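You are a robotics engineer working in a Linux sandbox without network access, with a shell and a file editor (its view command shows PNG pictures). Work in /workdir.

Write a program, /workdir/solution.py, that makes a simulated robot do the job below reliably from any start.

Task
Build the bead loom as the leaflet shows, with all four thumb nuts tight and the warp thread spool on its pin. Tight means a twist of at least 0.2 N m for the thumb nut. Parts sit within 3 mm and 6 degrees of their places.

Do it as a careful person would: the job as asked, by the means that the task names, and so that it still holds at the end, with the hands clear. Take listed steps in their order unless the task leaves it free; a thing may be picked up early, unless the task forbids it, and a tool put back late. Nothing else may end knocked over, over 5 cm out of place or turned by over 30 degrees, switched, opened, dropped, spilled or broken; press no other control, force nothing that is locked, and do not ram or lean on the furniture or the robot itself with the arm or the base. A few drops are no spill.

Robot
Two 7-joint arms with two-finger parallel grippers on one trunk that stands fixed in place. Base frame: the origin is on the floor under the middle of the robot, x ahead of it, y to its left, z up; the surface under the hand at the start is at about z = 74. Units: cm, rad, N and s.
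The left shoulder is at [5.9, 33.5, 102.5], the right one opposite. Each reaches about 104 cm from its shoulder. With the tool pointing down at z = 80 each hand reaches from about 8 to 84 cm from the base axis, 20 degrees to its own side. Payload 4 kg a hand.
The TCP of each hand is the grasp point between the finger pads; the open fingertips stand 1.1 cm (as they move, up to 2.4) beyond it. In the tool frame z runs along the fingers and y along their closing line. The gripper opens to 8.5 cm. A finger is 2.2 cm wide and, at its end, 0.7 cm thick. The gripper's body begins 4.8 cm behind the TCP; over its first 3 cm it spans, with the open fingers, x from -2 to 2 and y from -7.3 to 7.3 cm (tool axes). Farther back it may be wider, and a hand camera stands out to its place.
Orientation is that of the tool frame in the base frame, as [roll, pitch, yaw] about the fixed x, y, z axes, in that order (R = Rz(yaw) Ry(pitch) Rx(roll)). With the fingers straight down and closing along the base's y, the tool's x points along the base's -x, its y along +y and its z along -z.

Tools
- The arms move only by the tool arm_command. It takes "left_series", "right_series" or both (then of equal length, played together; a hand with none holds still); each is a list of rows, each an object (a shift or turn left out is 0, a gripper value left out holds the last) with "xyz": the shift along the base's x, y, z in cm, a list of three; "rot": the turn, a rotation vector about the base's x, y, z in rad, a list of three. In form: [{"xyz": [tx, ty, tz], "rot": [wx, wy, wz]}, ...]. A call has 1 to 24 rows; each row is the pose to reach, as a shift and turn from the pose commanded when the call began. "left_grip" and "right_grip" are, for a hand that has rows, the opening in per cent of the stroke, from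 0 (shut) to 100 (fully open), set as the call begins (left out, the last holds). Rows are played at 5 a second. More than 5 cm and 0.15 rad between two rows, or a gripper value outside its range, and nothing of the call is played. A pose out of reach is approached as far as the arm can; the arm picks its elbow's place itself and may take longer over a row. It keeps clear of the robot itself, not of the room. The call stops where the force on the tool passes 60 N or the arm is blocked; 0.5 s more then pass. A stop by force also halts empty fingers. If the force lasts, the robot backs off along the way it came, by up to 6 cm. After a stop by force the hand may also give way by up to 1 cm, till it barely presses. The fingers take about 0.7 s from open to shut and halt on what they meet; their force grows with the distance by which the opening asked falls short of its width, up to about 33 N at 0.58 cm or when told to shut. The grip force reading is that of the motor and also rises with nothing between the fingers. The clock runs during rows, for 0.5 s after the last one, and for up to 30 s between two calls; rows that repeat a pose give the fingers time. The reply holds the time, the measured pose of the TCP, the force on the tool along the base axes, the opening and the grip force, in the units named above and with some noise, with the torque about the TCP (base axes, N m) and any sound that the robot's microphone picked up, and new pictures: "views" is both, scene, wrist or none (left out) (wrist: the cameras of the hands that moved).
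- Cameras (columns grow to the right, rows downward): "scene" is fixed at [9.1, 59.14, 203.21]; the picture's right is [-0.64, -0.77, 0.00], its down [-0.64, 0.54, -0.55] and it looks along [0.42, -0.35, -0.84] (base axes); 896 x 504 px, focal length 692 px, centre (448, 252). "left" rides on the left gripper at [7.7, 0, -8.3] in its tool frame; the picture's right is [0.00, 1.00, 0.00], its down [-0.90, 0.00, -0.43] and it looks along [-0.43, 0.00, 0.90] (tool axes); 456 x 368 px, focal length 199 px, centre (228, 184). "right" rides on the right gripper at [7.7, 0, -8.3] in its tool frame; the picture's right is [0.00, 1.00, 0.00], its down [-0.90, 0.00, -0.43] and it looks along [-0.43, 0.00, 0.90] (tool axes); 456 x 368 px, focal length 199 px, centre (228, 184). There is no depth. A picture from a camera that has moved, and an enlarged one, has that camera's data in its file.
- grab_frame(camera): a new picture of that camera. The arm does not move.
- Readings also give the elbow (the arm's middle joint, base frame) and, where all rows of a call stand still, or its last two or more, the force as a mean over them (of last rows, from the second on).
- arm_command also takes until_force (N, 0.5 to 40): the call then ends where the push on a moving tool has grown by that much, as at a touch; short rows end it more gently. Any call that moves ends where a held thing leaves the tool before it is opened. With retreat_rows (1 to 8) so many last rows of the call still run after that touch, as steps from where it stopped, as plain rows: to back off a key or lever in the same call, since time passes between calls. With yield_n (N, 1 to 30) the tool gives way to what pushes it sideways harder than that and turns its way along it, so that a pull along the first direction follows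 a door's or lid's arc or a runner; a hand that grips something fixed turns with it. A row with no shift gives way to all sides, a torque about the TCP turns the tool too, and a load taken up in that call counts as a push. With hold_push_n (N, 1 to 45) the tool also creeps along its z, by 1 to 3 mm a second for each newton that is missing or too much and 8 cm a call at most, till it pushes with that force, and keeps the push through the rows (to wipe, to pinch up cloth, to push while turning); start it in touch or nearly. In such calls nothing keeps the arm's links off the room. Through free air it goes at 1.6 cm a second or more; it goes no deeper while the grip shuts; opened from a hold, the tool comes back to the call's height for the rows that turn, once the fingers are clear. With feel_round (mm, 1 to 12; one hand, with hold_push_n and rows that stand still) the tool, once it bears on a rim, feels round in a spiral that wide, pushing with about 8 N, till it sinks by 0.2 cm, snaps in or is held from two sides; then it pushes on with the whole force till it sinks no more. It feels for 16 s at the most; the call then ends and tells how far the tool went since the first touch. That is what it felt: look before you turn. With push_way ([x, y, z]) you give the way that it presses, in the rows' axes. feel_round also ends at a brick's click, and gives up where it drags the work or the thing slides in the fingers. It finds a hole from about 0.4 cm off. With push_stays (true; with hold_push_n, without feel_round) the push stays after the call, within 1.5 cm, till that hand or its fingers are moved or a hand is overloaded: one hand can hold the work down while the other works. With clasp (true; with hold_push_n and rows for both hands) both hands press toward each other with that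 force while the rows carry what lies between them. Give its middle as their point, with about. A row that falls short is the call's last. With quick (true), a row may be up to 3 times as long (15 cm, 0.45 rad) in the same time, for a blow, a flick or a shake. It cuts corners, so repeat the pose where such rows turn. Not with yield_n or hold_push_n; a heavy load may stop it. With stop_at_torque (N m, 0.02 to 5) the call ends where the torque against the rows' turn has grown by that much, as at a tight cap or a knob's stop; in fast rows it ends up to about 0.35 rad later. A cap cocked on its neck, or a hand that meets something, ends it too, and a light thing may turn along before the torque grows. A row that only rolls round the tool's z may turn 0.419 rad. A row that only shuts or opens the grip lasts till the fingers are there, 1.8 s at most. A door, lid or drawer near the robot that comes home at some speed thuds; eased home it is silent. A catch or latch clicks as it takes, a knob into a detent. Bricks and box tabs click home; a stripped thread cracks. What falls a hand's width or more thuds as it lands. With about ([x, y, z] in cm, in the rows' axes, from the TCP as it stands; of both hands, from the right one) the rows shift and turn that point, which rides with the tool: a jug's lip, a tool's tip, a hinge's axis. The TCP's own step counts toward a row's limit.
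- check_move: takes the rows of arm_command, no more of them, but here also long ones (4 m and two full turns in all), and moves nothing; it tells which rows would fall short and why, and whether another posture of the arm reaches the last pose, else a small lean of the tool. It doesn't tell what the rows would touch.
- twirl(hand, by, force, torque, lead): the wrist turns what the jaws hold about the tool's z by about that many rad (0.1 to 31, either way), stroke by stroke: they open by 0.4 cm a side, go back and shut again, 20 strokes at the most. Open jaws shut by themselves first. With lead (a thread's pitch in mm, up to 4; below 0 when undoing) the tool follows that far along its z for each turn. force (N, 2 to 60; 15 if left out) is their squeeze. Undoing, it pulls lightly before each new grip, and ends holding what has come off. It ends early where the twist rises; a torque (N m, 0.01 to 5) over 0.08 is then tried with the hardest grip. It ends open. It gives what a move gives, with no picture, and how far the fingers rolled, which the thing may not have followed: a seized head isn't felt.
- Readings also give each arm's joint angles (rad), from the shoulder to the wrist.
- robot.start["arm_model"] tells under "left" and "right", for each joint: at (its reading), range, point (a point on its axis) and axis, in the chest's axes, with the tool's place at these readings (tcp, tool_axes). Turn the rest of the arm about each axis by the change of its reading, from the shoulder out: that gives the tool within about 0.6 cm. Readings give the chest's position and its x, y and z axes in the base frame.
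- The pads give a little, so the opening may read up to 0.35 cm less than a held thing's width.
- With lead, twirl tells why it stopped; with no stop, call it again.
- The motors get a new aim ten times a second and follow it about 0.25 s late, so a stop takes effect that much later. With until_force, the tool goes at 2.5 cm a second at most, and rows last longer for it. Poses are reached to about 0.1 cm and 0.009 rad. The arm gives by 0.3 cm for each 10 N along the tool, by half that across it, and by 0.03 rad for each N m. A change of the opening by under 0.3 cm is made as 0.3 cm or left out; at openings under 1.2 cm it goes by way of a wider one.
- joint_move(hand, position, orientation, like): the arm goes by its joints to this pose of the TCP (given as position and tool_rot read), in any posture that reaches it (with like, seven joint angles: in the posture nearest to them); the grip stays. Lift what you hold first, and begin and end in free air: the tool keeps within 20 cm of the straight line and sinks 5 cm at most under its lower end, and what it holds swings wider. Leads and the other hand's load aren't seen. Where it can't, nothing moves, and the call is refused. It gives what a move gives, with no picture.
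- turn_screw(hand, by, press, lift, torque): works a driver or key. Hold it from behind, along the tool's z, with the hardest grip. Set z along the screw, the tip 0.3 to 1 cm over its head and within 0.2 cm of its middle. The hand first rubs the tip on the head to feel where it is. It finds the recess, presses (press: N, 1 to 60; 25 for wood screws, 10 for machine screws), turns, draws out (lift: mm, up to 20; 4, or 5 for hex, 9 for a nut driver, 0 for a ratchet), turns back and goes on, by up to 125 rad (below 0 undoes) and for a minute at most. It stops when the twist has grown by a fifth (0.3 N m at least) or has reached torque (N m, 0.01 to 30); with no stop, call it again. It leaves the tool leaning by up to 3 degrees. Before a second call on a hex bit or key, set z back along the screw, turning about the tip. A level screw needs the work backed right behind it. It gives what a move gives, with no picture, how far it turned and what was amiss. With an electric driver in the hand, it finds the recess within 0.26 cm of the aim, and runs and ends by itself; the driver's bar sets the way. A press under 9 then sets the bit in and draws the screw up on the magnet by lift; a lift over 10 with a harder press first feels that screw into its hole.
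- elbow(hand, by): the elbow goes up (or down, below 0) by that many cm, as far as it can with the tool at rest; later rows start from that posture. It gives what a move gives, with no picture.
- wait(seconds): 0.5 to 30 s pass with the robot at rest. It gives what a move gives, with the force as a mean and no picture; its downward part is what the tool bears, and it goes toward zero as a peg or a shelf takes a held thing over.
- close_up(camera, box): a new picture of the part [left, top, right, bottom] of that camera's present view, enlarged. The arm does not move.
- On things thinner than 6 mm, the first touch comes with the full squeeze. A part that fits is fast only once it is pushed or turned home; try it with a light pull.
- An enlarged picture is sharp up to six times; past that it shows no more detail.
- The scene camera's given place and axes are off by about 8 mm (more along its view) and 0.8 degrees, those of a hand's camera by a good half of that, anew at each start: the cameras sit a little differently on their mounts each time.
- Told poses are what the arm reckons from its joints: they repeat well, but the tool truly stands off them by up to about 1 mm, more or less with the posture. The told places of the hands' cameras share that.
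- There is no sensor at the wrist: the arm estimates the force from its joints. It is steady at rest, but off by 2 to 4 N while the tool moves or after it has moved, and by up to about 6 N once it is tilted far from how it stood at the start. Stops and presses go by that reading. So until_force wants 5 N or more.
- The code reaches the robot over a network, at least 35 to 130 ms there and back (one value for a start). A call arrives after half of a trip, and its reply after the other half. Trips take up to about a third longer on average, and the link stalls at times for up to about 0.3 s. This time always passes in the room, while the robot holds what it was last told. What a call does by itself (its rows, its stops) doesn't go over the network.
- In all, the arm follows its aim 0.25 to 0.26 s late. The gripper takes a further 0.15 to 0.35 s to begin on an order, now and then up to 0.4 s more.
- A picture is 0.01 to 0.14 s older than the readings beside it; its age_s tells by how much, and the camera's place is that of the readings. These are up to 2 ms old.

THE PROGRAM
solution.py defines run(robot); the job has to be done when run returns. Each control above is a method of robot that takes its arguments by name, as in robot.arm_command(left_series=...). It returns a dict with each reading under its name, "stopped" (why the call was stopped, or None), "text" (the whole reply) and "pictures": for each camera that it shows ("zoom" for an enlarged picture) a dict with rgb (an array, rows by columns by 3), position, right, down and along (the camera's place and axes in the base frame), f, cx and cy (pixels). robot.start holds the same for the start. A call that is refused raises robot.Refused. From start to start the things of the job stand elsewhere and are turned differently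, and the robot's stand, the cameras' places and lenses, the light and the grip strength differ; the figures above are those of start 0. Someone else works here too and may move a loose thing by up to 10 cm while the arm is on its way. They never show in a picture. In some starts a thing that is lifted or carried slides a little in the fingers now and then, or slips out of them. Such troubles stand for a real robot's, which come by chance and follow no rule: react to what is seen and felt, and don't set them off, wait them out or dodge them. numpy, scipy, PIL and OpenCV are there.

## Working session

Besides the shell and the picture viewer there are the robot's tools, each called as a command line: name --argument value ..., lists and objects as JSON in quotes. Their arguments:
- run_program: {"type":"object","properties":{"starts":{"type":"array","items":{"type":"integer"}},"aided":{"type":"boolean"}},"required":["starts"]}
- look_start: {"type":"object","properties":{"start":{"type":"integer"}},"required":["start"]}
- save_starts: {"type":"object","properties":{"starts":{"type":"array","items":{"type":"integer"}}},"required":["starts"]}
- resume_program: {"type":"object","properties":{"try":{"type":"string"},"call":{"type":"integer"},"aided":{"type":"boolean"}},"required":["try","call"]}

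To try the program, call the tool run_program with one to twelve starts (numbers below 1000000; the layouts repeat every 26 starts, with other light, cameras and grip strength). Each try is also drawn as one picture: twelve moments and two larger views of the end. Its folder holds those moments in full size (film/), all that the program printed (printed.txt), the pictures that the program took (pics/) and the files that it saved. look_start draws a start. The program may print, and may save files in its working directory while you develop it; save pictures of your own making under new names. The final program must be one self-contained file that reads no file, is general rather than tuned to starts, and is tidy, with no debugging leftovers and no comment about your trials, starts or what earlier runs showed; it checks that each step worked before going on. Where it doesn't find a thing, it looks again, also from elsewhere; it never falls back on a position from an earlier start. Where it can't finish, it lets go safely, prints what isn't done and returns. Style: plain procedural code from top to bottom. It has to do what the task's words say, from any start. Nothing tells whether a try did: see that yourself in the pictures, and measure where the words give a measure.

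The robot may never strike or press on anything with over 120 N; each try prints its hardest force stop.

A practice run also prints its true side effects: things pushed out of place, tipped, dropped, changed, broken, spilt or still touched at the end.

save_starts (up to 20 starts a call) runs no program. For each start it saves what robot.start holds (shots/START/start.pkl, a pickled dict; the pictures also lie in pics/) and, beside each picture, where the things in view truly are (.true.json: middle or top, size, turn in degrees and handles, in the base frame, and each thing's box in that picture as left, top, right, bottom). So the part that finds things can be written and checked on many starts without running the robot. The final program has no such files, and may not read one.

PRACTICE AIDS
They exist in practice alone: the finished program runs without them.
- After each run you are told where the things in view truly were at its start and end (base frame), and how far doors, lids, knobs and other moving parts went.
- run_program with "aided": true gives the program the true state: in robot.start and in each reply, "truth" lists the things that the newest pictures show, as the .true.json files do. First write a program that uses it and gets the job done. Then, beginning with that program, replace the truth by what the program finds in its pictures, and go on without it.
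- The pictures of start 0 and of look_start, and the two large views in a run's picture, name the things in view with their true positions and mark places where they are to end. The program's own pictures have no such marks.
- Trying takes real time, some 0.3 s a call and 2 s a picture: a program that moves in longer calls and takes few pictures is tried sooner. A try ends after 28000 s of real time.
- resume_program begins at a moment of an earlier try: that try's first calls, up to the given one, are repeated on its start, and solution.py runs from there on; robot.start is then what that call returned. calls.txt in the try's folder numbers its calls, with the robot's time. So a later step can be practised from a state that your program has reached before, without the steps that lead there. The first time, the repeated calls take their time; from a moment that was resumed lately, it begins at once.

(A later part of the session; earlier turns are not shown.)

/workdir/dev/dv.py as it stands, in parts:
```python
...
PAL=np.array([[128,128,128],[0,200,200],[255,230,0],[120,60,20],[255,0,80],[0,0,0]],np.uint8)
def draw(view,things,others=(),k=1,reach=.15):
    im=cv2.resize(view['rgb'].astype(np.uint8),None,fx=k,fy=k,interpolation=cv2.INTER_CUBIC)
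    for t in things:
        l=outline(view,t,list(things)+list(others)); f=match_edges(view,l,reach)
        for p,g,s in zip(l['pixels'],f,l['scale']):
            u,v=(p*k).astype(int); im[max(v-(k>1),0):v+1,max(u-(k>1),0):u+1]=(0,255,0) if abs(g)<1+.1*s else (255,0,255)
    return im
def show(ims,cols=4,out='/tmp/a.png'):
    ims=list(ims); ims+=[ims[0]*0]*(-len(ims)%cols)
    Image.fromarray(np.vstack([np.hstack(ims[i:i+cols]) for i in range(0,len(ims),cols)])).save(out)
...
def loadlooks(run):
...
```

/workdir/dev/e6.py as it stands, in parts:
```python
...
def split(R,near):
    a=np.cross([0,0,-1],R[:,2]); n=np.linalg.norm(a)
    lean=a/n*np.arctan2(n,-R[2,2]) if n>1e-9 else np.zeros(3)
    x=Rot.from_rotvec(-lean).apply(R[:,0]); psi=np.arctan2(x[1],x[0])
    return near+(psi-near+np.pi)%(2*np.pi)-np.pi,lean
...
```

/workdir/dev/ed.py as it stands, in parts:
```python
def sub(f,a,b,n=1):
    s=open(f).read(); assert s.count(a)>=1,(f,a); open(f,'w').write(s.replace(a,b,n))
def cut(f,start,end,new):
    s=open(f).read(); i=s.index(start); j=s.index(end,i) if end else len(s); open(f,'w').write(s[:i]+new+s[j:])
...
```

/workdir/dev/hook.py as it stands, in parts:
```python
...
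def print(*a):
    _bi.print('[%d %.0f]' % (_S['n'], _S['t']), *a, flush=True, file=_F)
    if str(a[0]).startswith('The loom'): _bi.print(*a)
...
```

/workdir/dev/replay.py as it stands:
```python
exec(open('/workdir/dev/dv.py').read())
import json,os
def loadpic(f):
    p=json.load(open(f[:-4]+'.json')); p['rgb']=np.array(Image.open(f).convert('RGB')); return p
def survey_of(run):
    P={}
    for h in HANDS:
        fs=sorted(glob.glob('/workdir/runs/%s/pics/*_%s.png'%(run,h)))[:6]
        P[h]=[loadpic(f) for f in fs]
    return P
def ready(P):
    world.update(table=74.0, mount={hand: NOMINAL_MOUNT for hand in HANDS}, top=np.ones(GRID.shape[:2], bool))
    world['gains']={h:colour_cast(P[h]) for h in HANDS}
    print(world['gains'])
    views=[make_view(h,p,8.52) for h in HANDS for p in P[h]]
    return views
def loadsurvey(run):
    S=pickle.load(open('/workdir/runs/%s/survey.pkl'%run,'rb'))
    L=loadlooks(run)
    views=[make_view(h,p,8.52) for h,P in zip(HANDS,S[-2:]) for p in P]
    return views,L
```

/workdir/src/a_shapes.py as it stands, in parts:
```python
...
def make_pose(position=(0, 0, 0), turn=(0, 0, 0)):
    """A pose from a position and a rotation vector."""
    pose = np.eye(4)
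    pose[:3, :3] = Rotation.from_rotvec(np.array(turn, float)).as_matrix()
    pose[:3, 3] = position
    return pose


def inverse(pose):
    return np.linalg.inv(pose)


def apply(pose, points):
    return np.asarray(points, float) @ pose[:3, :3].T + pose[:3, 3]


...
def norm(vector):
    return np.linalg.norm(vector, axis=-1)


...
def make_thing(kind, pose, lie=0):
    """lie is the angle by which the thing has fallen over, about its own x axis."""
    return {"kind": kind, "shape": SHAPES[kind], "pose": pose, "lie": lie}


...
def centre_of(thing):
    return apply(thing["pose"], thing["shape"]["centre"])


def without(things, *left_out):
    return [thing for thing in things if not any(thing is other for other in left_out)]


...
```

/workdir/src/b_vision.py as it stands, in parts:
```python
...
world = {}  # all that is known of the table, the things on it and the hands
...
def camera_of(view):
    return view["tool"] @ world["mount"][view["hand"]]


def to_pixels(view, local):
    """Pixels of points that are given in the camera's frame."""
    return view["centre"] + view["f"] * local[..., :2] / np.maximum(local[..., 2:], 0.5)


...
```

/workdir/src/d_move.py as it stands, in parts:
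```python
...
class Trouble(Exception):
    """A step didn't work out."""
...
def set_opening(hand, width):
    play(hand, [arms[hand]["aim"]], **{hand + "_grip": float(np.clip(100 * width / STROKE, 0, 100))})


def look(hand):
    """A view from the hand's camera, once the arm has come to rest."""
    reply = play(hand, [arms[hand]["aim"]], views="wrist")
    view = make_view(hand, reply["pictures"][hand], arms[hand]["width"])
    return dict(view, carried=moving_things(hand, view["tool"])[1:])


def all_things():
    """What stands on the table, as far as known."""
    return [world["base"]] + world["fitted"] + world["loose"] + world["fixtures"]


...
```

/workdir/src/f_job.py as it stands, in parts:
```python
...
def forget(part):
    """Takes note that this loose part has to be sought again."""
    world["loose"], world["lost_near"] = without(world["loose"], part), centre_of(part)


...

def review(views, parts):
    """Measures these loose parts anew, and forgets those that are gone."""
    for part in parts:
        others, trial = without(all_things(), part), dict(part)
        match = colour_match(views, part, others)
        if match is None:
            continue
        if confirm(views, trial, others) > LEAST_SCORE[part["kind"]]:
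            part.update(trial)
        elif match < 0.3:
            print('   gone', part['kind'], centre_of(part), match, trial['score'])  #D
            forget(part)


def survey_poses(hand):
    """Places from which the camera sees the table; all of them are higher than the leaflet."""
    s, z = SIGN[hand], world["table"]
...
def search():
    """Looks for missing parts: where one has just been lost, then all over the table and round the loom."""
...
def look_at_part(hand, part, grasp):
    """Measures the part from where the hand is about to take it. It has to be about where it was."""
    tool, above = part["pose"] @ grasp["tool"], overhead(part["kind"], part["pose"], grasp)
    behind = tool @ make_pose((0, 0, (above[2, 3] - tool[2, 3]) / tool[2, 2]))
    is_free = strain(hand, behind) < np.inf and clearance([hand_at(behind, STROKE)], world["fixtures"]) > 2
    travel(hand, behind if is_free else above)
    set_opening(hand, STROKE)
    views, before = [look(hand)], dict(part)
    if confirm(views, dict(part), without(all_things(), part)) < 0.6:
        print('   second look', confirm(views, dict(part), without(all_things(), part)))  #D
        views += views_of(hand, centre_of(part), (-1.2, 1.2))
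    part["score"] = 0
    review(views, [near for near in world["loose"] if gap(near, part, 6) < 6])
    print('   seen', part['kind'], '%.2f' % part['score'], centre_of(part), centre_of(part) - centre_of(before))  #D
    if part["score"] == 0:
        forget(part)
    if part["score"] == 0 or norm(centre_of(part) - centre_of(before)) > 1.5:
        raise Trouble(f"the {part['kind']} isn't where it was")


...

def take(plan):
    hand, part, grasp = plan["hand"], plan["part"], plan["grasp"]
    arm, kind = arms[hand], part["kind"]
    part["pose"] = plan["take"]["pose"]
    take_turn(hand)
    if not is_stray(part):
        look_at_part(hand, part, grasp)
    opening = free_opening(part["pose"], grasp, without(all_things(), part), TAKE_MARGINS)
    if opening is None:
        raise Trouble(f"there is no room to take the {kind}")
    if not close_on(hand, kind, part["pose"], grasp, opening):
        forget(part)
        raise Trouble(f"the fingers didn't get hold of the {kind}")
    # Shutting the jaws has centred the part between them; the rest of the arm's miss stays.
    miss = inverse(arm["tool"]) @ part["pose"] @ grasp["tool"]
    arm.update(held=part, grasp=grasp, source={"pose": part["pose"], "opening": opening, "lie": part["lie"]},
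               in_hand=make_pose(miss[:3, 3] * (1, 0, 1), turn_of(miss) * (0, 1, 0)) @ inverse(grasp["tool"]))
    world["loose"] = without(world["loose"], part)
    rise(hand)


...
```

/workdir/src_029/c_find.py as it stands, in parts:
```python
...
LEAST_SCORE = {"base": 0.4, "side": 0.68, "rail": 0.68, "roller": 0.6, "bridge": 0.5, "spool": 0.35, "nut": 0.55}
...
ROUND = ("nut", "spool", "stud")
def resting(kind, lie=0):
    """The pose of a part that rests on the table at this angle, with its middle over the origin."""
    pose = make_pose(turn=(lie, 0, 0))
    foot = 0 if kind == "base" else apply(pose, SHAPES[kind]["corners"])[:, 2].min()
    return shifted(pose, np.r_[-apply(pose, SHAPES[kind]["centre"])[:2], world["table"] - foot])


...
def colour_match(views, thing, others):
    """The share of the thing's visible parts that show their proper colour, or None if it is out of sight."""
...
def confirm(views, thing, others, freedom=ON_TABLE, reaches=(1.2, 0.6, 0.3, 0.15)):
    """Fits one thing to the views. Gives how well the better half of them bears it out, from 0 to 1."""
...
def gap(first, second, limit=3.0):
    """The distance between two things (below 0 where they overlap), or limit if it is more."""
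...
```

View /workdir/runs/031_start1022/film.png

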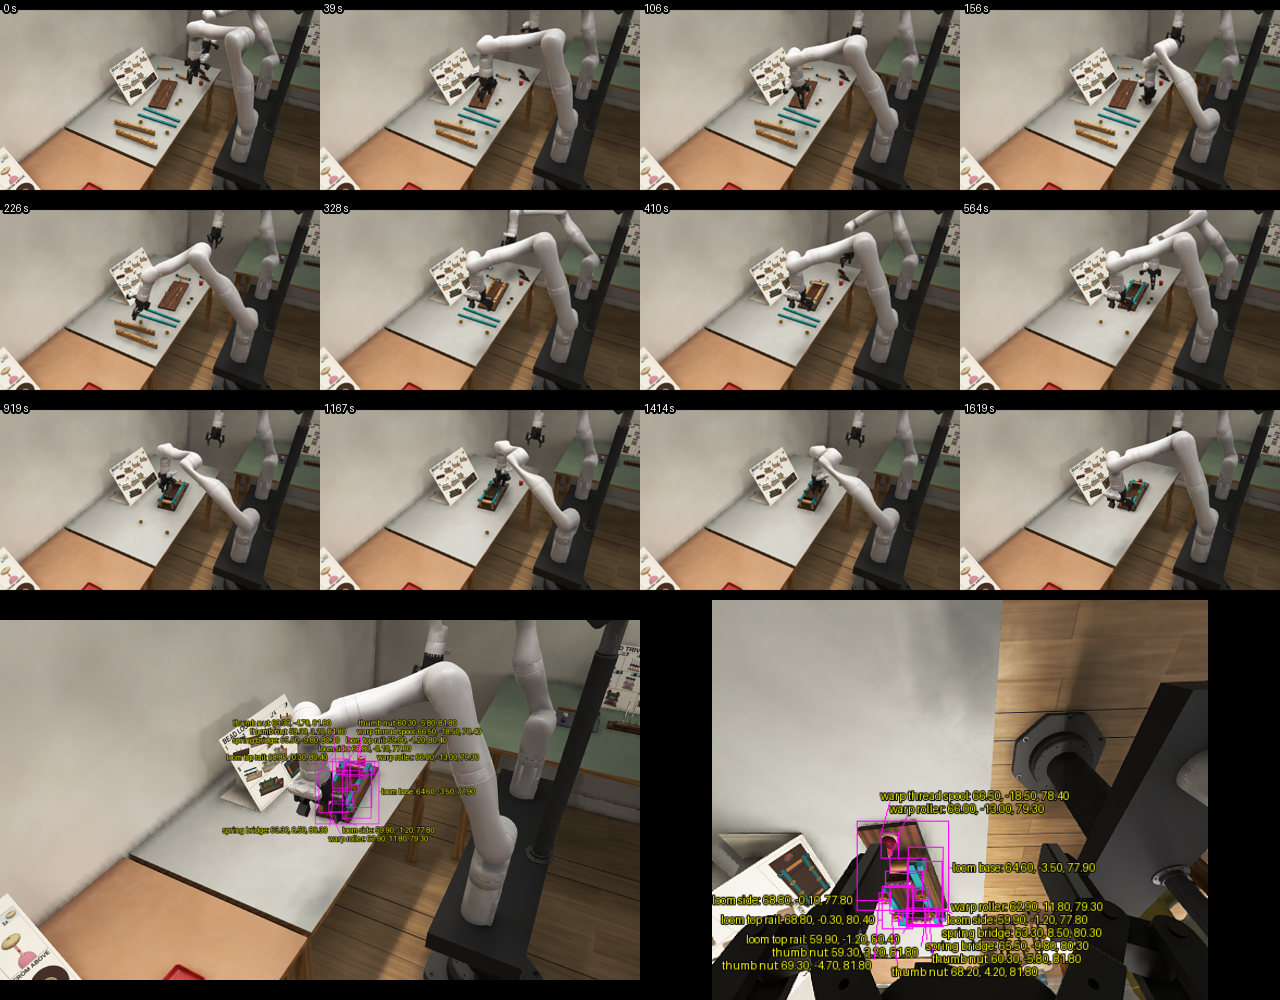

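```bash
cd /workdir && grep -B12 -A14 "roller isn't in its seat" runs/031_start1028/log.txt | cut -c1-170; echo; grep -B12 -A6 "bridge doesn't go in" runs/031_start1023/log.txt | cut -c1-170; echo;  grep -B4 -A6 "didn't get hold of the roller" runs/031_start1022/log.txt runs/031_start25/log.txt -h | cut -c1-170
```

```text
[95 236]    grip right roller 2.6 [-0.031  0.024  0.034] [ 0.002 -0.001 -0.002] [-0.23, 1.143, -0.541, 0.983, 0.393, 1.073, 1.145]
[98 243]    held 0.01 0.01 [ 0.003 -0.16 ] 0.013 [0.039 0.43  0.138] w 2.6
[100 245]    held 0.02 0.02 [-0.    -0.001] 0.000 [0.04  0.546 0.149] w 2.6
[100 245]    loom 0.83 0.81 0.83 [0.184 0.025] 0.0010 [0.015 0.007]
[102 247]    held 0.02 0.00 [-0.031 -0.01 ] -0.002 [0.04  0.597 0.15 ] w 2.6
[102 247]    loom 0.82 0.82 0.82 [ 0.017 -0.007] 0.0009 [0.012 0.006]
[104 250]    miss [ 0.006 -0.043] [-0.004  0.001  0.001]
[105 252]    pushed 0 left -0.25 [0.056 0.037] [1.2 0.6 2.7]
[109 258]    loom 0.60 0.60 0.60 [0.002 0.016] -0.0010 [0.016 0.009]
[109 258]    seated 0.00 [0. 0. 0.] [ 0. -0. -0.]
[113 268]    loom 0.59 0.59 0.59 [-0.026  0.007] 0.0004 [0.012 0.006]
[113 268]    seated 0.00 [ 0. -0.  0.] [-0.  0. -0.]
[113 268] Trying again: the roller isn't in its seat.
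[121 284]    loom 0.83 0.83 0.83 [-0.042 -0.015] -0.0015 [0.014 0.005]
[133 310]    strays roller [(array([73.4,  2.4, 77.9]), 0.822), (array([73.4,  2.5, 77.9]), 0.822)]
[133 310]    stray roller [73.258  2.524 77.849] 0.97 -0.51 0.06
[133 310] relay left roller [73.258  2.524 77.849] -> [77.  3.] cost 13.0 False -0.5146678652999904 -0.5146678652999904
[138 329]    grip left roller 2.4 [-0.017 -0.002 -0.018] [-0.003 -0.002 -0.001] [0.401, 1.155, -0.211, 0.745, 0.333, 1.084, -0.66]
[143 340]    put [ 0.068 -0.009  0.038] 2.4 [-0.066, 1.281, -0.759, 0.967, 0.328, 0.679, 0.846]
[157 371]    loom 0.87 0.87 0.87 [0.017 0.026] 0.0022 [0.013 0.007]
[157 371]    found roller [77.042  3.025 75.269] 0.97 0
[157 371]    rests roller [77.042  3.025 75.269] 0.97 0 2.00
[157 371] fit roller left cost 1.35 [78.158 18.84  75.269] -> [64.357  2.032] 4.2 3.4
[161 383]    seen roller 0.96 [78.183 18.688 75.269] [ 0.025 -0.152 -0.   ]
[165 392]    grip left roller 2.4 [ 0.028  0.005 -0.027] [ 0.004 -0.001 -0.001] [-0.157, 1.211, -0.511, 0.899, 0.094, 0.876, 1.086]
[168 398]    held 0.88 0.90 [0.004 0.11 ] 0.007 [0.034 0.085 0.021] w 2.4
[170 401]    held 0.86 0.86 [-0.01   0.019] 0.002 [0.034 0.068 0.027] w 2.4

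[186 383]    miss [-0.034 -0.028] [0.001 0.001 0.001]
[187 385]    pushed 0 left 0.90 [0.026 0.012] [-2.2 -1.1 -0.6]
[189 391]    pushed 0.2 left 0.92 [0.136 0.102] [-1.1  0.2 -1.6]
[191 398]    pushed 0.35 left 0.86 [-0.034 -0.018] [-0.7  0.1 -2. ]
[193 404]    pushed 0.35 left 0.83 [-0.044 -0.078] [-1.9  1.5 -1.9]
[196 408]    held 0.24 0.45 [ 0.011 -0.707] 0.034 [0.037 0.176 0.039] w 1.4
[196 408]    loom 0.91 0.91 0.91 [-0.082 -0.01 ] 0.0005 [0.016 0.01 ]
[198 410]    miss [0.002 0.03 ] [-0.002  0.003  0.006]
[199 412]    pushed 0 left 0.83 [-0.008  0.03 ] [-2.8 -0.4 -1.3]
[201 418]    pushed 0.2 left 0.84 [0.072 0.06 ] [-1.3  0.1 -1.7]
[203 425]    pushed 0.35 left 0.79 [0.002 0.01 ] [-1.6  1.8 -1.4]
[205 431]    pushed 0.35 left 0.78 [-0.088 -0.03 ] [-0.1  1.8 -1.1]
[206 432] Trying again: the bridge doesn't go in.
[209 436]    held 0.27 0.32 [ 0.005 -0.697] 0.005 [0.036 0.101 0.028] w 1.4
[211 440]    put [0.084 0.05  0.85 ] 1.4 [0.086, 0.761, -0.26, 1.696, 0.283, 0.719, -0.492]
[213 443] fit bridge right cost 0.45 [ 53.    -21.     75.675] -> [53.852 -3.441] 3.2 2.4
[216 446]    seen bridge 0.85 [ 53.069 -21.023  75.675] [ 0.069 -0.023  0.   ]
[220 454]    grip right bridge 1.4 [ 0.007 -0.052  0.077] [ 0.001 -0.002  0.006] [0.162, 0.707, -0.164, 1.869, 0.344, 0.452, -0.592]
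[223 460]    held 0.37 0.38 [-0.011  0.149] -0.004 [0.036 0.125 0.035] w 1.4

[130 298]    seated 0.97 [-0.016  0.006  0.   ] [ 0.  0. -0.]
[130 298] fit roller right cost 0.00 [ 68.911 -29.62   75.269] -> [ 65.861 -13.303] 4.2 3.4
[134 309]    seen roller 0.93 [ 68.875 -29.566  75.269] [-0.036  0.054 -0.   ]
[138 318]    grip right roller 0.0 [0.017 0.012 0.032] [ 0.002 -0.001  0.004] [-0.037, 1.049, -0.204, 1.077, 0.202, 1.035, -0.293]
[139 319] Trying again: the fingers didn't get hold of the roller.
[148 336]    loom 0.84 0.84 0.84 [ 0.281 -0.031] -0.0025 [0.016 0.012]
[148 336]    found roller [ 75.74  -25.039  75.269] 0.97 0
[148 336]    rests roller [ 75.74  -25.039  75.269] 0.97 0 3.03
[148 336] fit roller right cost 0.45 [ 75.74  -25.039  75.269] -> [ 65.826 -13.024] 4.2 3.4
[151 342]    seen roller 0.94 [ 75.707 -25.035  75.269] [-0.034  0.004 -0.   ]
[155 350]    grip right roller 2.35 [ 0.001 -0.051 -0.012] [0.001 0.002 0.001] [0.052, 1.11, -0.201, 0.941, 0.262, 0.967, -0.386]
--
[110 245]    seated 0.92 [ 0.021  0.033 -0.   ] [ 0.    -0.    -0.001]
[110 245] fit roller right cost 0.00 [ 49.932 -51.097  75.269] -> [ 45.274 -21.933] 4.2 3.4
[113 250]    seen roller 0.94 [ 49.888 -51.056  75.269] [-0.045  0.041 -0.   ]
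[117 259]    grip right roller 0.0 [-0.062  0.032  0.022] [ 0.002  0.002 -0.002] [-0.494, 0.766, -0.152, 1.752, 0.175, 0.634, -0.463]
[118 261] Trying again: the fingers didn't get hold of the roller.
[127 278]    loom 0.95 0.95 0.95 [0.059 0.068] 0.0026 [0.015 0.028]
[127 278]    found roller [ 51.076 -58.884  75.269] 0.98 0
[127 278]    rests roller [ 51.076 -58.884  75.269] 0.98 0 2.43
[127 278] fit roller right cost 0.00 [ 51.076 -58.884  75.269] -> [ 45.242 -21.872] 4.2 3.4
[130 283]    seen roller 0.95 [ 51.062 -58.869  75.269] [-0.014  0.016 -0.   ]
[134 292]    grip right roller 2.35 [ 0.018 -0.053  0.032] [-0.006  0.001 -0.003] [-0.654, 0.845, -0.225, 1.576, 0.255, 0.749, -0.391]
```

```bash
cd /workdir && awk '/nut has slipped/{f=1} f' runs/031_start1025/log.txt | grep -v "twirl\|hard stroke\|loom \|held \|rolled" | cut -c1-190 | head -70
```

```text
[312 841] Trying again: the nut has slipped out of the fingers.
[320 857]    found nut [40.543  5.801 74.8  ] 0.57 0
[328 874]    lies nut {0: 0.46, 0.92: 0.5, 1.57: 0.48, 3.14: 0.65}
[328 874]    rests nut [40.529  5.684 74.8  ] 0.65 3.141592653589793 0.11
[328 874] fit nut right cost 0.00 [ 73.329 -21.149  74.8  ] -> [63.483  4.7  ] 4.35 3.55
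[332 885]    seen nut 0.76 [ 73.288 -21.124  74.8  ] [-0.041  0.025 -0.   ]
[336 894]    grip right nut 2.55 [ 0.005 -0.024 -0.024] [-0.001 -0.003 -0.002] [0.176, 1.178, 0.01, 0.744, -0.01, 1.223, -0.063]
[338 897] Trying again: the nut has slipped out of the fingers.
[347 914]    found nut [ 79.984 -19.223  75.162] 0.88 0.92
[357 935]    lies nut {0: 0.81, 0.92: 0.78, 1.57: 0.75, 3.14: 0.91}
[357 935]    rests nut [ 80.163 -19.317  74.8  ] 0.91 3.141592653589793 -0.03
[357 935] relay right nut [ 74.355 -11.633  74.8  ] -> [ 71. -15.] cost 0.4 False 0 0
[360 945]    seen nut 0.91 [ 74.352 -11.638  74.8  ] [-0.004 -0.005 -0.   ]
[364 954]    grip right nut 2.59 [ 0.046 -0.039 -0.002] [-0.001  0.001  0.002] [0.281, 1.14, -0.091, 0.852, 0.131, 1.007, -0.244]
[369 962]    put [ 0.053 -0.011 -0.   ] 2.59 [0.218, 1.035, -0.117, 1.1, 0.141, 0.864, -0.112]
[371 965] fit nut right cost 0.00 [ 71.  -15.   74.8] -> [63.33   4.717] 4.35 3.55
[374 969]    seen nut 0.80 [ 71.051 -15.139  74.8  ] [ 0.051 -0.139  0.   ]
[378 978]    grip right nut 2.55 [-0.054  0.006  0.036] [-0.     0.    -0.002] [0.225, 1.154, -0.12, 0.812, 0.119, 1.182, -0.042]
[387 992]    miss [-0.032  0.01 ] [-0.001 -0.     0.002]
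[388 994]    touched 0.58 [-0.032  0.04 ]
[393 1006]    pull test -0.11
[442 1330]    seated 0.86 [ 0.003  0.05  -0.032] [ 0. -0. -0.]
[442 1330] relay left nut [40.529  5.684 74.8  ] -> [44.323  6.604] cost 4.4 False 3.141592653589793 1.7707963267948965
[447 1347]    second look 0.5
[451 1356]    seen nut 0.00 [40.529  5.684 74.8  ] [0. 0. 0.]
[451 1356] Trying again: the nut isn't where it was.
[469 1392]    strays nut [(array([40.5,  5.6, 74.9]), 0.783), (array([40.7,  5.5, 74.7]), 0.767)]
[469 1392]    lies nut {0: 0.56, 0.92: 0.64, 1.57: 0.59, 3.14: 0.56}
[469 1392]    stray nut [40.533  5.457 75.162] 0.64 0.92 2.15
[469 1392] relay left nut [40.533  5.457 75.162] -> [45.  7.] cost 0.9 False 0.92 0
[472 1404]    seen nut 0.81 [40.383  5.744 75.162] [-0.15   0.286  0.   ]
[476 1413]    grip left nut 1.55 [ 0.079  0.159 -0.353] [-0.002  0.002  0.   ] [0.565, 0.705, -0.145, 1.866, 0.175, 0.581, -1.147]
[477 1415] Trying again: the fingers didn't get hold of the nut.
[486 1432]    found nut [40.502  5.75  75.162] 0.60 0.92
[494 1449]    lies nut {0: 0.5, 0.92: 0.5, 1.57: 0.51, 3.14: 0.64}
[494 1449]    rests nut [40.603  5.648 74.8  ] 0.64 3.141592653589793 0.07
[494 1449] relay right nut [40.603  5.648 74.8  ] -> [44.253  5.24 ] cost 4.4 False 3.141592653589793 1.7707963267948965
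[498 1461]    second look 0.5076923076923077
[502 1471]    seen nut 0.00 [40.603  5.648 74.8  ] [0. 0. 0.]
[502 1471] Trying again: the nut isn't where it was.
[511 1491]    found nut [40.525  5.766 75.162] 0.57 0.92
[519 1508]    lies nut {0: 0.45, 0.92: 0.45, 1.57: 0.48, 3.14: 0.63}
[519 1508]    rests nut [40.584  5.619 74.8  ] 0.63 3.141592653589793 -0.16
[519 1508] relay left nut [40.584  5.619 74.8  ] -> [44.331  6.621] cost 4.7 False 3.141592653589793 1.8507963267948966
[522 1517]    second look 0.5409836065573771
[526 1526]    seen nut 0.00 [40.584  5.619 74.8  ] [0. 0. 0.]
[526 1526] Trying again: the nut isn't where it was.
[534 1542]    found nut [40.418  5.529 75.162] 0.60 0.92
[542 1559]    lies nut {0: 0.46, 0.92: 0.45, 1.57: 0.47, 3.14: 0.63}
[542 1559]    rests nut [40.603  5.617 74.8  ] 0.63 3.141592653589793 2.63
[542 1559] relay right nut [40.603  5.617 74.8  ] -> [44.33   5.377] cost 4.7 False 3.141592653589793 1.8507963267948966
[546 1571]    second look 0.5161290322580645
[550 1581]    seen nut 0.00 [40.603  5.617 74.8  ] [0. 0. 0.]
[550 1581] Trying again: the nut isn't where it was.
[559 1602]    found nut [40.526  5.753 75.162] 0.61 0.92
[567 1620]    lies nut {0: 0.49, 0.92: 0.47, 1.57: 0.49, 3.14: 0.65}
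[567 1620]    rests nut [40.581  5.645 74.8  ] 0.65 3.141592653589793 -0.24
[567 1620] relay left nut [40.581  5.645 74.8  ] -> [44.996  9.784] cost 4.4 False 3.141592653589793 1.7707963267948965
[570 1628]    second look 0.53125
[574 1636]    seen nut 0.56 [40.634  5.638 74.8  ] [ 0.053 -0.007 -0.   ]
[578 1649]    grip left nut 2.55 [-0.025  0.06  -0.046] [0.003 0.002 0.002] [0.393, 1.047, -0.592, 1.368, 0.51, 1.3, -0.298]
[583 1660]    put [-0.012 -0.03   0.023] 2.55 [-0.791, 1.499, -1.148, 2.002, 0.745, 0.353, 1.108]
[596 1689]    found nut [45.01  11.492 75.162] 0.89 0.92
[606 1710]    lies nut {0: 0.88, 0.92: 0.85, 1.57: 0.84, 3.14: 0.59}
[606 1710]    rests nut [45.034 11.351 74.8  ] 0.88 0 0.24
[606 1710] fit nut left cost 0.00 [45.034 11.351 74.8  ] -> [54.85 -4.61] 4.35 3.55
[609 1717]    seen nut 0.91 [45.003 11.365 74.8  ] [-0.031  0.014 -0.   ]
[613 1726]    grip left nut 2.59 [ 0.003 -0.008  0.016] [ 0.004 -0.002 -0.003] [0.274, 0.756, -0.347, 1.843, 0.422, 0.618, -0.351]
[622 1739]    miss [ 0.032 -0.027] [ 0.001  0.004 -0.   ]
[623 1742]    touched 0.57 [-0.048  0.003]
```

```bash
cd /workdir && cat > /tmp/h2.py <<'E'
import re,glob,numpy as np,sys,collections
out=collections.defaultdict(list)
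for f in sorted(glob.glob('/workdir/runs/02[0-9]_*/log.txt')+glob.glob('/workdir/runs/03*/log.txt')):
    kind=None; first=False
    for l in open(f):
        g=re.search(r'grip (\w+) (\w+)',l)
        if g: kind=g.group(2); first=True
        g=re.search(r'\[(\d+) .*held (\S+) (\S+) ',l)
        if g and first:
            first=False; out[kind].append((max(float(g.group(2)),float(g.group(3))),f.split('/')[-2],g.group(1)))
for k,v in out.items():
    v.sort(); print(k,len(v),np.percentile([a[0] for a in v],[5,25,50]),v[:9])
E
python3 /tmp/h2.py
cat > /tmp/v1.py <<'E'
exec(open('/workdir/dev/replay.py').read())
L=loadlooks('031_start1025')
ims=[]
for l in L:
    if l['n'] in (447,449,451,498,500,502,536,538,540,542):
        v=l['view']; world['mount'][l['hand']]=l['mount']
        t=make_thing('nut',make_pose((40.6,5.63,0))@resting('nut',np.pi),np.pi); s=confirm([v],t,[])
        p=to_pixels(v,apply(inverse(camera_of(v)),centre_of(t))).astype(int)*4
        print(l['n'],l['hand'],s,t['support'],[ (x['centre'],x['tilt']) for x in l['truth'] if x['name']=='thumb nut' and x['centre'][0]<43])
        a=draw(v,[t],k=4); b=cv2.resize(PAL[v['classes']],None,fx=4,fy=4,interpolation=cv2.INTER_NEAREST)
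        ims+=[np.pad(x,((100,100),(100,100),(0,0)))[p[1]:p[1]+200,p[0]:p[0]+200] for x in (a,b)]
show(ims,8)
E
python3 /tmp/v1.py
```

```text
side 101 [0.74 0.85 0.91] [(0.68, '024_start37', '85'), (0.72, '020_start43', '276'), (0.73, '020_start35', '122'), (0.73, '023_start37', '85'), (0.74, '022_start35', '141'), (0.74, '022_start37', '138'), (0.75, '020_start37', '126'), (0.75, '025_start37', '55'), (0.76, '021_start72', '76')]
roller 120 [0.8695 0.92   0.94  ] [(0.01, '031_start1028', '98'), (0.14, '029_start1013', '99'), (0.86, '020_start33', '305'), (0.86, '029_start1005', '100'), (0.86, '029_start1010', '197'), (0.86, '029_start1016', '110'), (0.87, '031_start1027', '139'), (0.89, '021_start72', '138'), (0.89, '022_start37', '290')]
bridge 111 [0.465 0.58  0.68 ] [(0.3, '031_start1023', '180'), (0.37, '020_start43', '543'), (0.38, '031_start1023', '223'), (0.44, '031_start1023', '159'), (0.45, '025_start35', '166'), (0.45, '031_start25', '185'), (0.48, '020_start33', '746'), (0.5, '022_start35', '522'), (0.5, '029_start1018', '193')]
rail 146 [0.94 0.96 0.97] [(0.49, '031_start1016', '198'), (0.83, '025_start40', '297'), (0.86, '029_start1016', '200'), (0.89, '023_start40', '772'), (0.91, '029_start1016', '298'), (0.93, '029_start122', '301'), (0.94, '023_start40', '500'), (0.94, '023_start40', '643'), (0.94, '023_start40', '686')]
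nut 143 [0.421 0.87  0.91 ] [(0.24, '022_start33', '55'), (0.28, '029_start1010', '74'), (0.28, '029_start1014', '55'), (0.31, '031_start1024', '447'), (0.32, '029_start1018', '53'), (0.32, '031_start1027', '55'), (0.42, '029_start1010', '103'), (0.42, '031_start1021', '55'), (0.43, '029_start1010', '89')]
spool 30 [0.613 0.82  0.84 ] [(0.42, '031_start1024', '1044'), (0.55, '021_start36', '638'), (0.69, '029_start1018', '487'), (0.7, '031_start1020', '573'), (0.74, '029_start122', '578'), (0.79, '022_start27', '879'), (0.82, '021_start66', '456'), (0.82, '031_start1027', '529'), (0.82, '031_start25', '461')]
447 left 0.5079365079365079 [0.508] [([40.5, 5.7, 74.8], 180)]
449 left 0.5440192363554248 [0.547] [([40.5, 5.7, 74.8], 180)]
451 left 0.5692307692307692 [0.569] [([40.5, 5.7, 74.8], 180)]
498 right 0.515625 [0.516] [([40.6, 5.6, 74.8], 180)]
500 right 0.45704053914479914 [0.486] [([40.6, 5.6, 74.8], 180)]
502 right 0.4114253678777396 [0.5] [([40.6, 5.6, 74.8], 180)]
538 left 0.676923076923077 [0.677] [([40.6, 5.6, 74.8], 180)]
540 left 0.5238095238095238 [0.524] [([40.6, 5.6, 74.8], 180)]
542 left 0.5238095238095238 [0.524] [([40.6, 5.6, 74.8], 180)]
```

View /tmp/a.png

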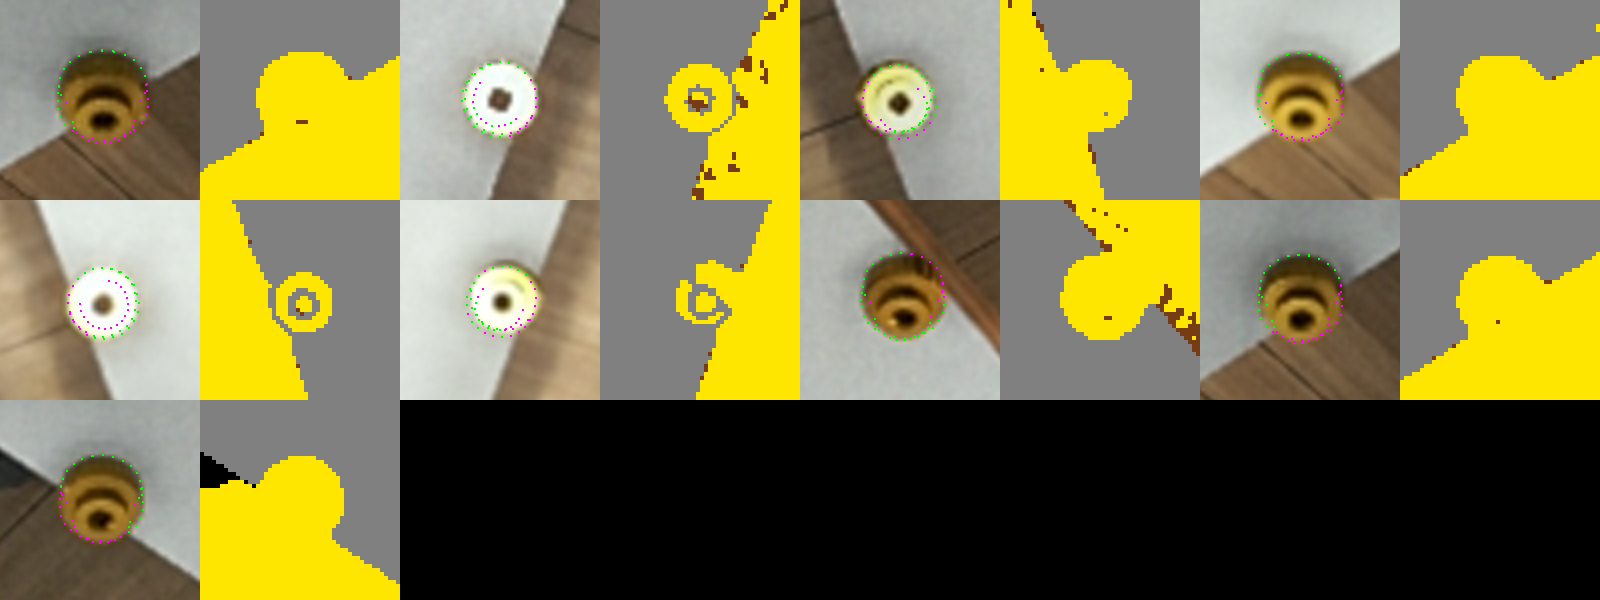

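```bash
cd /workdir && grep -A22 "^\[191 \|^\[19[0-3] .*seen rail" runs/031_start1016/log.txt | cut -c1-170 | head -60; grep -B4 -A12 "^\[99 " runs/029_start1013/log.txt | cut -c1-170 | head -24
cat > /tmp/v1.py <<'E'
exec(open('/workdir/dev/replay.py').read())
ims=[]
for run,ns in (('031_start1016',(191,198)),('029_start1013',(92,99)),('031_start1028',(91,98))):
    L=loadlooks(run)
    for l in L:
        if ns[0]-1<=l['n']<=ns[1]:
            v=l['view']; ims.append(draw(v,v['carried'])); print(run,l['n'])
show(ims,4)
E
python3 /tmp/v1.py
```

```text
[191 388]    seen rail 0.99 [69.193 28.6   74.6  ] [-0.021 -0.012 -0.   ]
[195 397]    grip left rail 1.6 [-0.01  -0.008  0.032] [-0.     0.002 -0.003] [-0.047, 0.969, -0.251, 1.299, 0.337, 0.766, -0.398]
[198 403]    held 0.48 0.49 [ 0.    -0.166] -0.017 [0.04  0.132 0.025] w 1.6
[200 405]    held 0.50 0.52 [ 0.    -0.179] -0.029 [0.04  0.13  0.025] w 1.6
[200 405]    loom 0.87 0.88 0.87 [0.063 0.015] -0.0001 [0.011 0.014]
[202 407]    held 0.50 0.51 [ 0.    -0.157] -0.022 [0.04  0.131 0.026] w 1.6
[202 407]    loom 0.87 0.87 0.87 [-0.003  0.018] 0.0010 [0.01  0.011]
[204 409]    miss [ 0.016 -0.035] [ 0.    -0.002  0.001]
[205 411]    pushed 0 left 2.04 [ 0.066 -0.015] [-1.3  0.2  1.6]
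[207 417]    pushed 0.2 left 2.03 [ 0.036 -0.075] [-0.4 -0.2  1.7]
[209 424]    pushed 0.35 left 2.01 [-0.024  0.085] [-1.7  0.1  1.3]
[211 431]    pushed 0.35 left 2.00 [-0.044 -0.085] [-1.3  0.6  0.6]
[214 434]    held 0.50 0.51 [ 0.    -0.107] -0.004 [0.04  0.136 0.027] w 1.6
[214 434]    loom 0.84 0.84 0.84 [ 0.002 -0.008] 0.0009 [0.018 0.016]
[216 436]    miss [0.017 0.029] [ 0.007 -0.004  0.005]
[217 437]    pushed 0 left 1.99 [ 0.097 -0.011] [-1.6 -0.4  0.5]
[219 444]    pushed 0.2 left 1.99 [-0.053 -0.041] [-0.9  0.3  2.3]
[221 450]    pushed 0.35 left 1.97 [0.037 0.059] [-1.8 -0.4  0.9]
[223 457]    pushed 0.35 left 1.95 [0.007 0.049] [ 0.  -1.7  0.8]
[227 464]    held 0.51 0.52 [ 0.    -0.144] -0.008 [0.04  0.129 0.025] w 1.6
[229 468]    put [-0.007  0.029 -0.05 ] 1.6 [-0.033, 0.956, -0.195, 1.312, 0.253, 0.745, -0.244]
[234 476]    loom 0.90 0.91 0.90 [-0.008  0.014] -0.0036 [0.014 0.018]
[237 481]    nudged left roller [-0.009  0.015 -0.044] [ 0.  -0.1  0.8]
[87 224]    seated 0.99 [ 0.044 -0.006  0.   ] [-0.    -0.     0.001]
[87 224] fit roller right cost 0.00 [ 66.868 -33.422  75.269] -> [46.892  2.928] 4.2 3.4
[92 236]    seen roller 0.94 [ 66.812 -33.341  75.269] [-0.057  0.081 -0.   ]
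[96 245]    grip right roller 2.6 [0.02  0.004 0.012] [-0.    -0.001 -0.003] [-0.133, 1.009, -0.264, 1.187, 0.267, 0.981, -0.438]
[99 250]    held 0.13 0.14 [ 0.014 -0.311] 0.089 [0.038 0.307 0.068] w 2.6
[101 253]    held 0.05 0.05 [-0.     0.001] 0.007 [0.04  0.386 0.119] w 2.6
[101 253]    loom 0.97 0.97 0.97 [-0.056 -0.003] -0.0016 [0.017 0.007]
[103 255]    held 0.03 0.03 [-0.001  0.067] 0.019 [0.04  0.385 0.119] w 2.6
[103 255]    loom 0.96 0.96 0.96 [0.017 0.007] -0.0000 [0.013 0.006]
[105 258]    miss [0.023 0.038] [ 0.002 -0.001  0.003]
[106 260]    pushed 0 left 1.47 [0.033 0.028] [ 0.1  1.6 -1.2]
[108 267]    pushed 0.2 left -0.06 [0.063 0.028] [-2.  -0.3  6.9]
[112 273]    loom 0.62 0.62 0.62 [ 0.025 -0.025] 0.0002 [0.018 0.009]
[112 273]    seated 0.01 [-0.374  0.003  0.   ] [ 0.  0. -0.]
[116 282]    loom 0.55 0.55 0.55 [-0.006  0.018] -0.0023 [0.013 0.006]
[116 282]    seated 0.00 [-0.032 -0.008 -0.   ] [0. 0. 0.]
[116 282] Trying again: the roller isn't in its seat.
031_start1016 191
031_start1016 198
029_start1013 92
029_start1013 99
031_start1028 91
031_start1028 98
```

View /tmp/a.png

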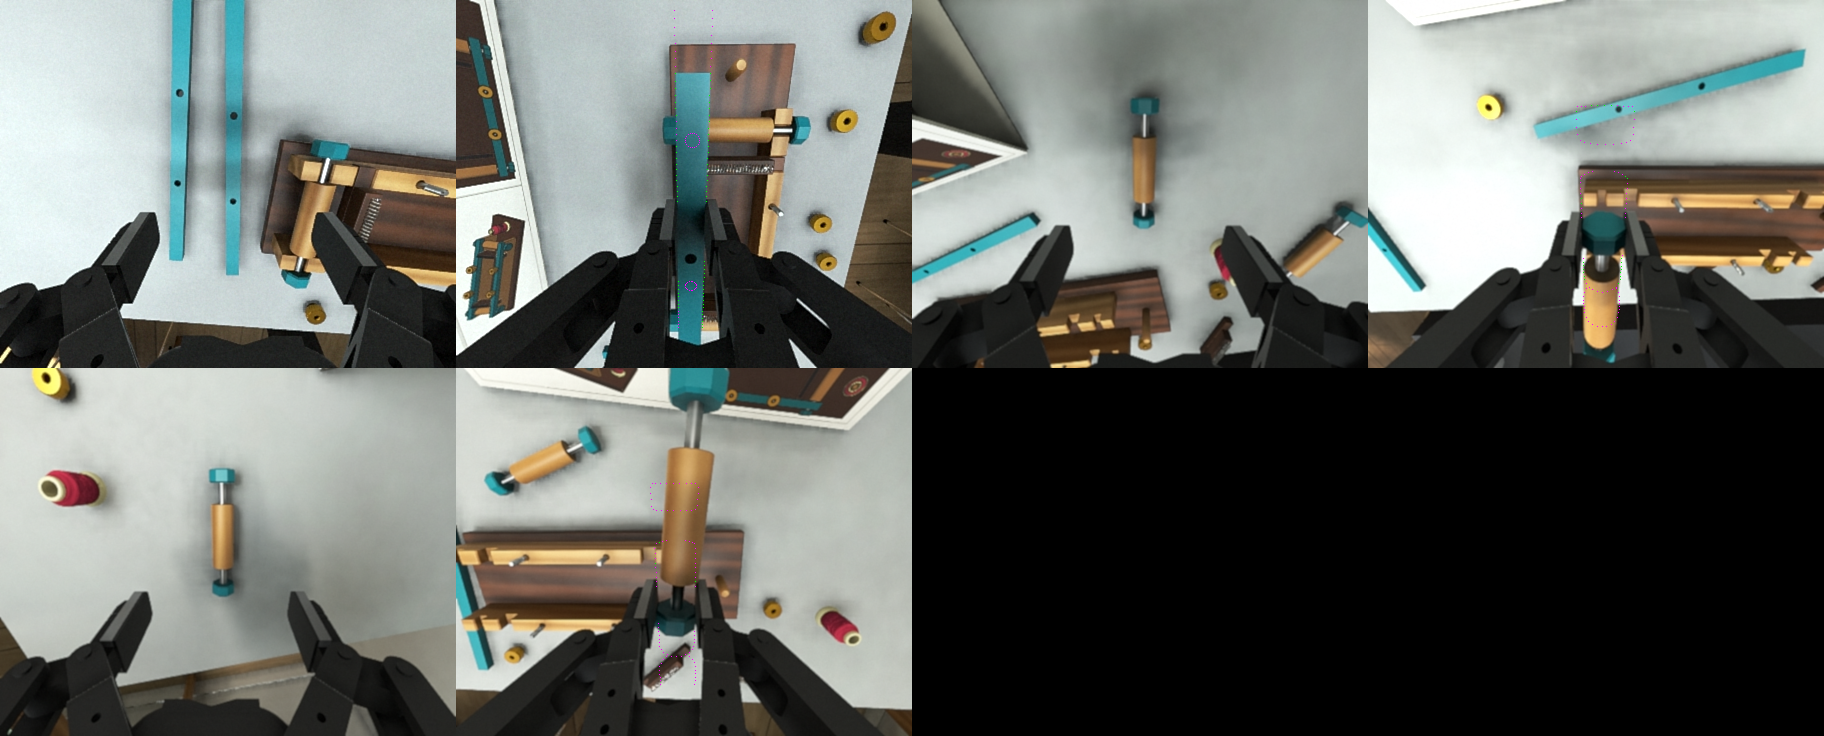

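```bash
cd /workdir && cat > /tmp/v7.py <<'E'
exec(open('/workdir/dev/replay.py').read())
import collections
out=collections.defaultdict(list); t0=time.time(); n=0
for d in sorted(glob.glob('/workdir/runs/031*')+glob.glob('/workdir/runs/029*')):
    run=d.split('/')[-1]; L=loadlooks(run)
    for i,l in enumerate(L):
        if l['held'] and not L[i-1]['held'] and l['held'][0] not in ROUND:
            v=l['view']; part=v['carried'][0]; world['mount'][l['hand']]=l['mount']; bare=dict(v,carried=[])
            sc={x:confirm([bare],dict(part,pose=part['pose']@make_pose((x,0,0))),l['T'],(0.6,0.1,0.1,0,0.01,0.01),(0.6,0.3)) for x in range(-10,11)}
            b=max([x for x in sc if abs(x)>1],key=sc.get); n+=1
            out[part['kind']].append((round(float(sc[b]-sc[0]),2),round(float(sc[0]),2),b,run[4:],l['n']))
for k,v in out.items():
    v.sort(reverse=True); print(k,len(v),v[:6])
print((time.time()-t0)/n)
E
python3 /tmp/v7.py
```

```text
side 50 [(0.04, 0.88, -8, 'start1025', 76), (0.04, 0.88, -9, 'start1011', 76), (0.04, 0.85, -9, 'start1010', 152), (0.04, 0.8, -9, 'start1016', 89), (0.03, 0.84, 9, 'start1016', 68), (0.03, 0.83, 9, 'start1026', 82)]
roller 60 [(0.79, 0.16, -7, 'start1013', 99), (0.26, 0.06, 4, 'start1028', 98), (-0.55, 0.95, -2, 'start1014', 148), (-0.56, 0.94, 2, 'start1024', 132), (-0.6, 0.97, -2, 'start1028', 190), (-0.6, 0.93, -2, 'start1002', 115)]
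bridge 53 [(-0.02, 0.37, 2, 'start1023', 223), (-0.05, 0.24, 2, 'start1023', 180), (-0.06, 0.66, 2, 'start1014', 207), (-0.06, 0.45, 2, 'start25', 185), (-0.09, 0.64, -7, 'start1026', 170), (-0.1, 0.69, -7, 'start1015', 172)]
rail 54 [(0.46, 0.47, -7, 'start1016', 198), (0.01, 0.94, -3, 'start1024', 305), (0.01, 0.9, 9, 'start1022', 249), (-0.02, 0.96, 9, 'start1013', 189), (-0.03, 0.95, 9, 'start1021', 216), (-0.04, 0.97, 9, 'start1027', 224)]
0.6241367588394798
```

```bash
cd /workdir && cat > /tmp/e.py <<'E'
exec(open('/workdir/dev/ed.py').read())
sub(F,'''def take(plan):''','''def is_held_askew(hand, part):
    """Whether the shut fingers show the part farther along its length than it should be."""
    view, others = look(hand), without(all_things(), part)
    scores = {x: confirm([view], dict(part, pose=part["pose"] @ make_pose((x, 0, 0))), others, reaches=(0.6, 0.3))
              for x in range(-10, 11)}
    print('   askew %.2f' % (max(scores.values()) - scores[0]), '%.2f' % scores[0], max(scores, key=scores.get))  #D
    return max(scores, key=scores.get) not in (-1, 0, 1) and max(scores.values()) > scores[0] + 0.15


def take(plan):''')
sub(F,'''        raise Trouble(f"the fingers didn't get hold of the {kind}")
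    # Shutting''','''        raise Trouble(f"the fingers didn't get hold of the {kind}")
    if kind not in ROUND and grasp["square"] and is_held_askew(hand, part):
        set_opening(hand, opening)
        forget(part)
        raise Trouble(f"the fingers have got the {kind} by the wrong spot")
    # Shutting''')
sub(F,'''def review(views, parts):
    """Measures these loose parts anew, and forgets those that are gone."""
    for part in parts:
        others, trial = without(all_things(), part), dict(part)
        match = colour_match(views, part, others)
        if match is None:
            continue
        if confirm(views, trial, others) > LEAST_SCORE[part["kind"]]:
            part.update(trial)
        elif match < 0.3:
            print('   gone', part['kind'], centre_of(part), match, trial['score'])  #D
            forget(part)
''','''def review(views, parts):
    """Measures these loose parts anew, and forgets those that are gone. Gives the ones that showed."""
    shown = []
    for part in parts:
        others, trial = without(all_things(), part), dict(part)
        match = colour_match(views, part, others)
        if match is None:
            continue
        if confirm(views, trial, others) > min(LEAST_SCORE[part["kind"]], 0.75 * part["score"]):
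            part["pose"] = trial["pose"]
            shown.append(part)
        elif match < 0.3:
            print('   gone', part['kind'], centre_of(part), match, trial['score'])  #D
            forget(part)
    return shown
''')
cut(F,'''    part["score"] = 0
    review(views, [near''','''        raise Trouble(f"the {part['kind']} isn't where it was")''','''    is_shown = any(near is part for near in review(views, [near for near in world["loose"] if gap(near, part, 6) < 6]))
    print('   seen', part['kind'], is_shown, '%.2f' % confirm(views, dict(part), without(all_things(), part)), centre_of(part), centre_of(part) - centre_of(before))  #D
    if not is_shown:
        forget(part)
    if not is_shown or norm(centre_of(part) - centre_of(before)) > 1.5:
''')
E
python3 /tmp/e.py && python3 dev/build.py && grep -n '"score"\]' src/*.py | grep -v "#D" | cut -c1-160; grep -n 'make_thing(' src/c_find.py src/f_job.py | cut -c1-160
```

```text
2040 lines
src/c_find.py:112:    views, thing["score"] = best_views(views, thing), 0
src/c_find.py:117:    thing["score"] = np.mean(sorted(scores)[len(scores) // 2:])
src/c_find.py:118:    return thing["score"]
src/c_find.py:127:    return max(guesses, key=lambda guess: guess["score"] * colour_match(views, guess, known), default=None)
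src/c_find.py:133:               if guess["score"] > LEAST_SCORE[guess["kind"]] and all(gap(guess, thing) > -0.3 for thing in known)]
src/c_find.py:134:    return max(guesses, key=lambda guess: guess["score"], default=None)
src/c_find.py:244:    if guesses[0]["score"] < LEAST_EVIDENCE[kind]:
src/c_find.py:258:        if level is not None and level["score"] > part["score"] - 0.1:
src/f_job.py:26:    found = moved if moved["score"] > stayed["score"] + 0.02 else stayed
src/f_job.py:27:    if anywhere and found["score"] < 0.7:
src/f_job.py:28:        found = max(found, find_loom(views, loom, world["fixtures"], 2) or found, key=lambda guess: guess["score"])
src/f_job.py:30:    if found["score"] > LEAST_SCORE["base"]:
src/f_job.py:32:    return found["score"] > LEAST_SCORE["base"]
src/f_job.py:53:        if confirm(views, trial, others) > min(LEAST_SCORE[part["kind"]], 0.75 * part["score"]):
src/f_job.py:180:        if base is not None and base["score"] > LEAST_SCORE["base"]:
src/f_job.py:282:        needed = max(kept["score"] + 0.15, 0.5 if slide[2, 3] < 0 else 0.8)  # a part seldom slides up
src/f_job.py:283:        if slid["score"] > needed and norm(slide[:3, 3]) + 3 * norm(turn_of(slide)) > 0.35:
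src/c_find.py:140:    guesses = [make_thing(kind, pose, lie) for lie in lies for pose in likely_poses(shares, kind, lie, 4)]
src/c_find.py:150:            guesses.append(make_thing(kind, pose, lie))
src/c_find.py:235:            guesses.append(dict(make_thing(kind, pose), score=score))
src/c_find.py:254:        return make_thing(kind, pose @ make_pose(-part["shape"]["centre"]), np.pi / 2)
src/c_find.py:302:    return make_thing("leaflet", make_pose((*best[:2], world["table"]), best[2] * UP)) if score > 0.2 else None
src/f_job.py:175:        base = find_loom(views, make_thing("base", np.eye(4)), [], 1)
src/f_job.py:573:            part = make_thing(kind, world["base"]["pose"] @ seat)
src/f_job.py:604:        world["fitted"].append(dict(make_thing(kind, world["base"]["pose"] @ put), seat=seat))
```

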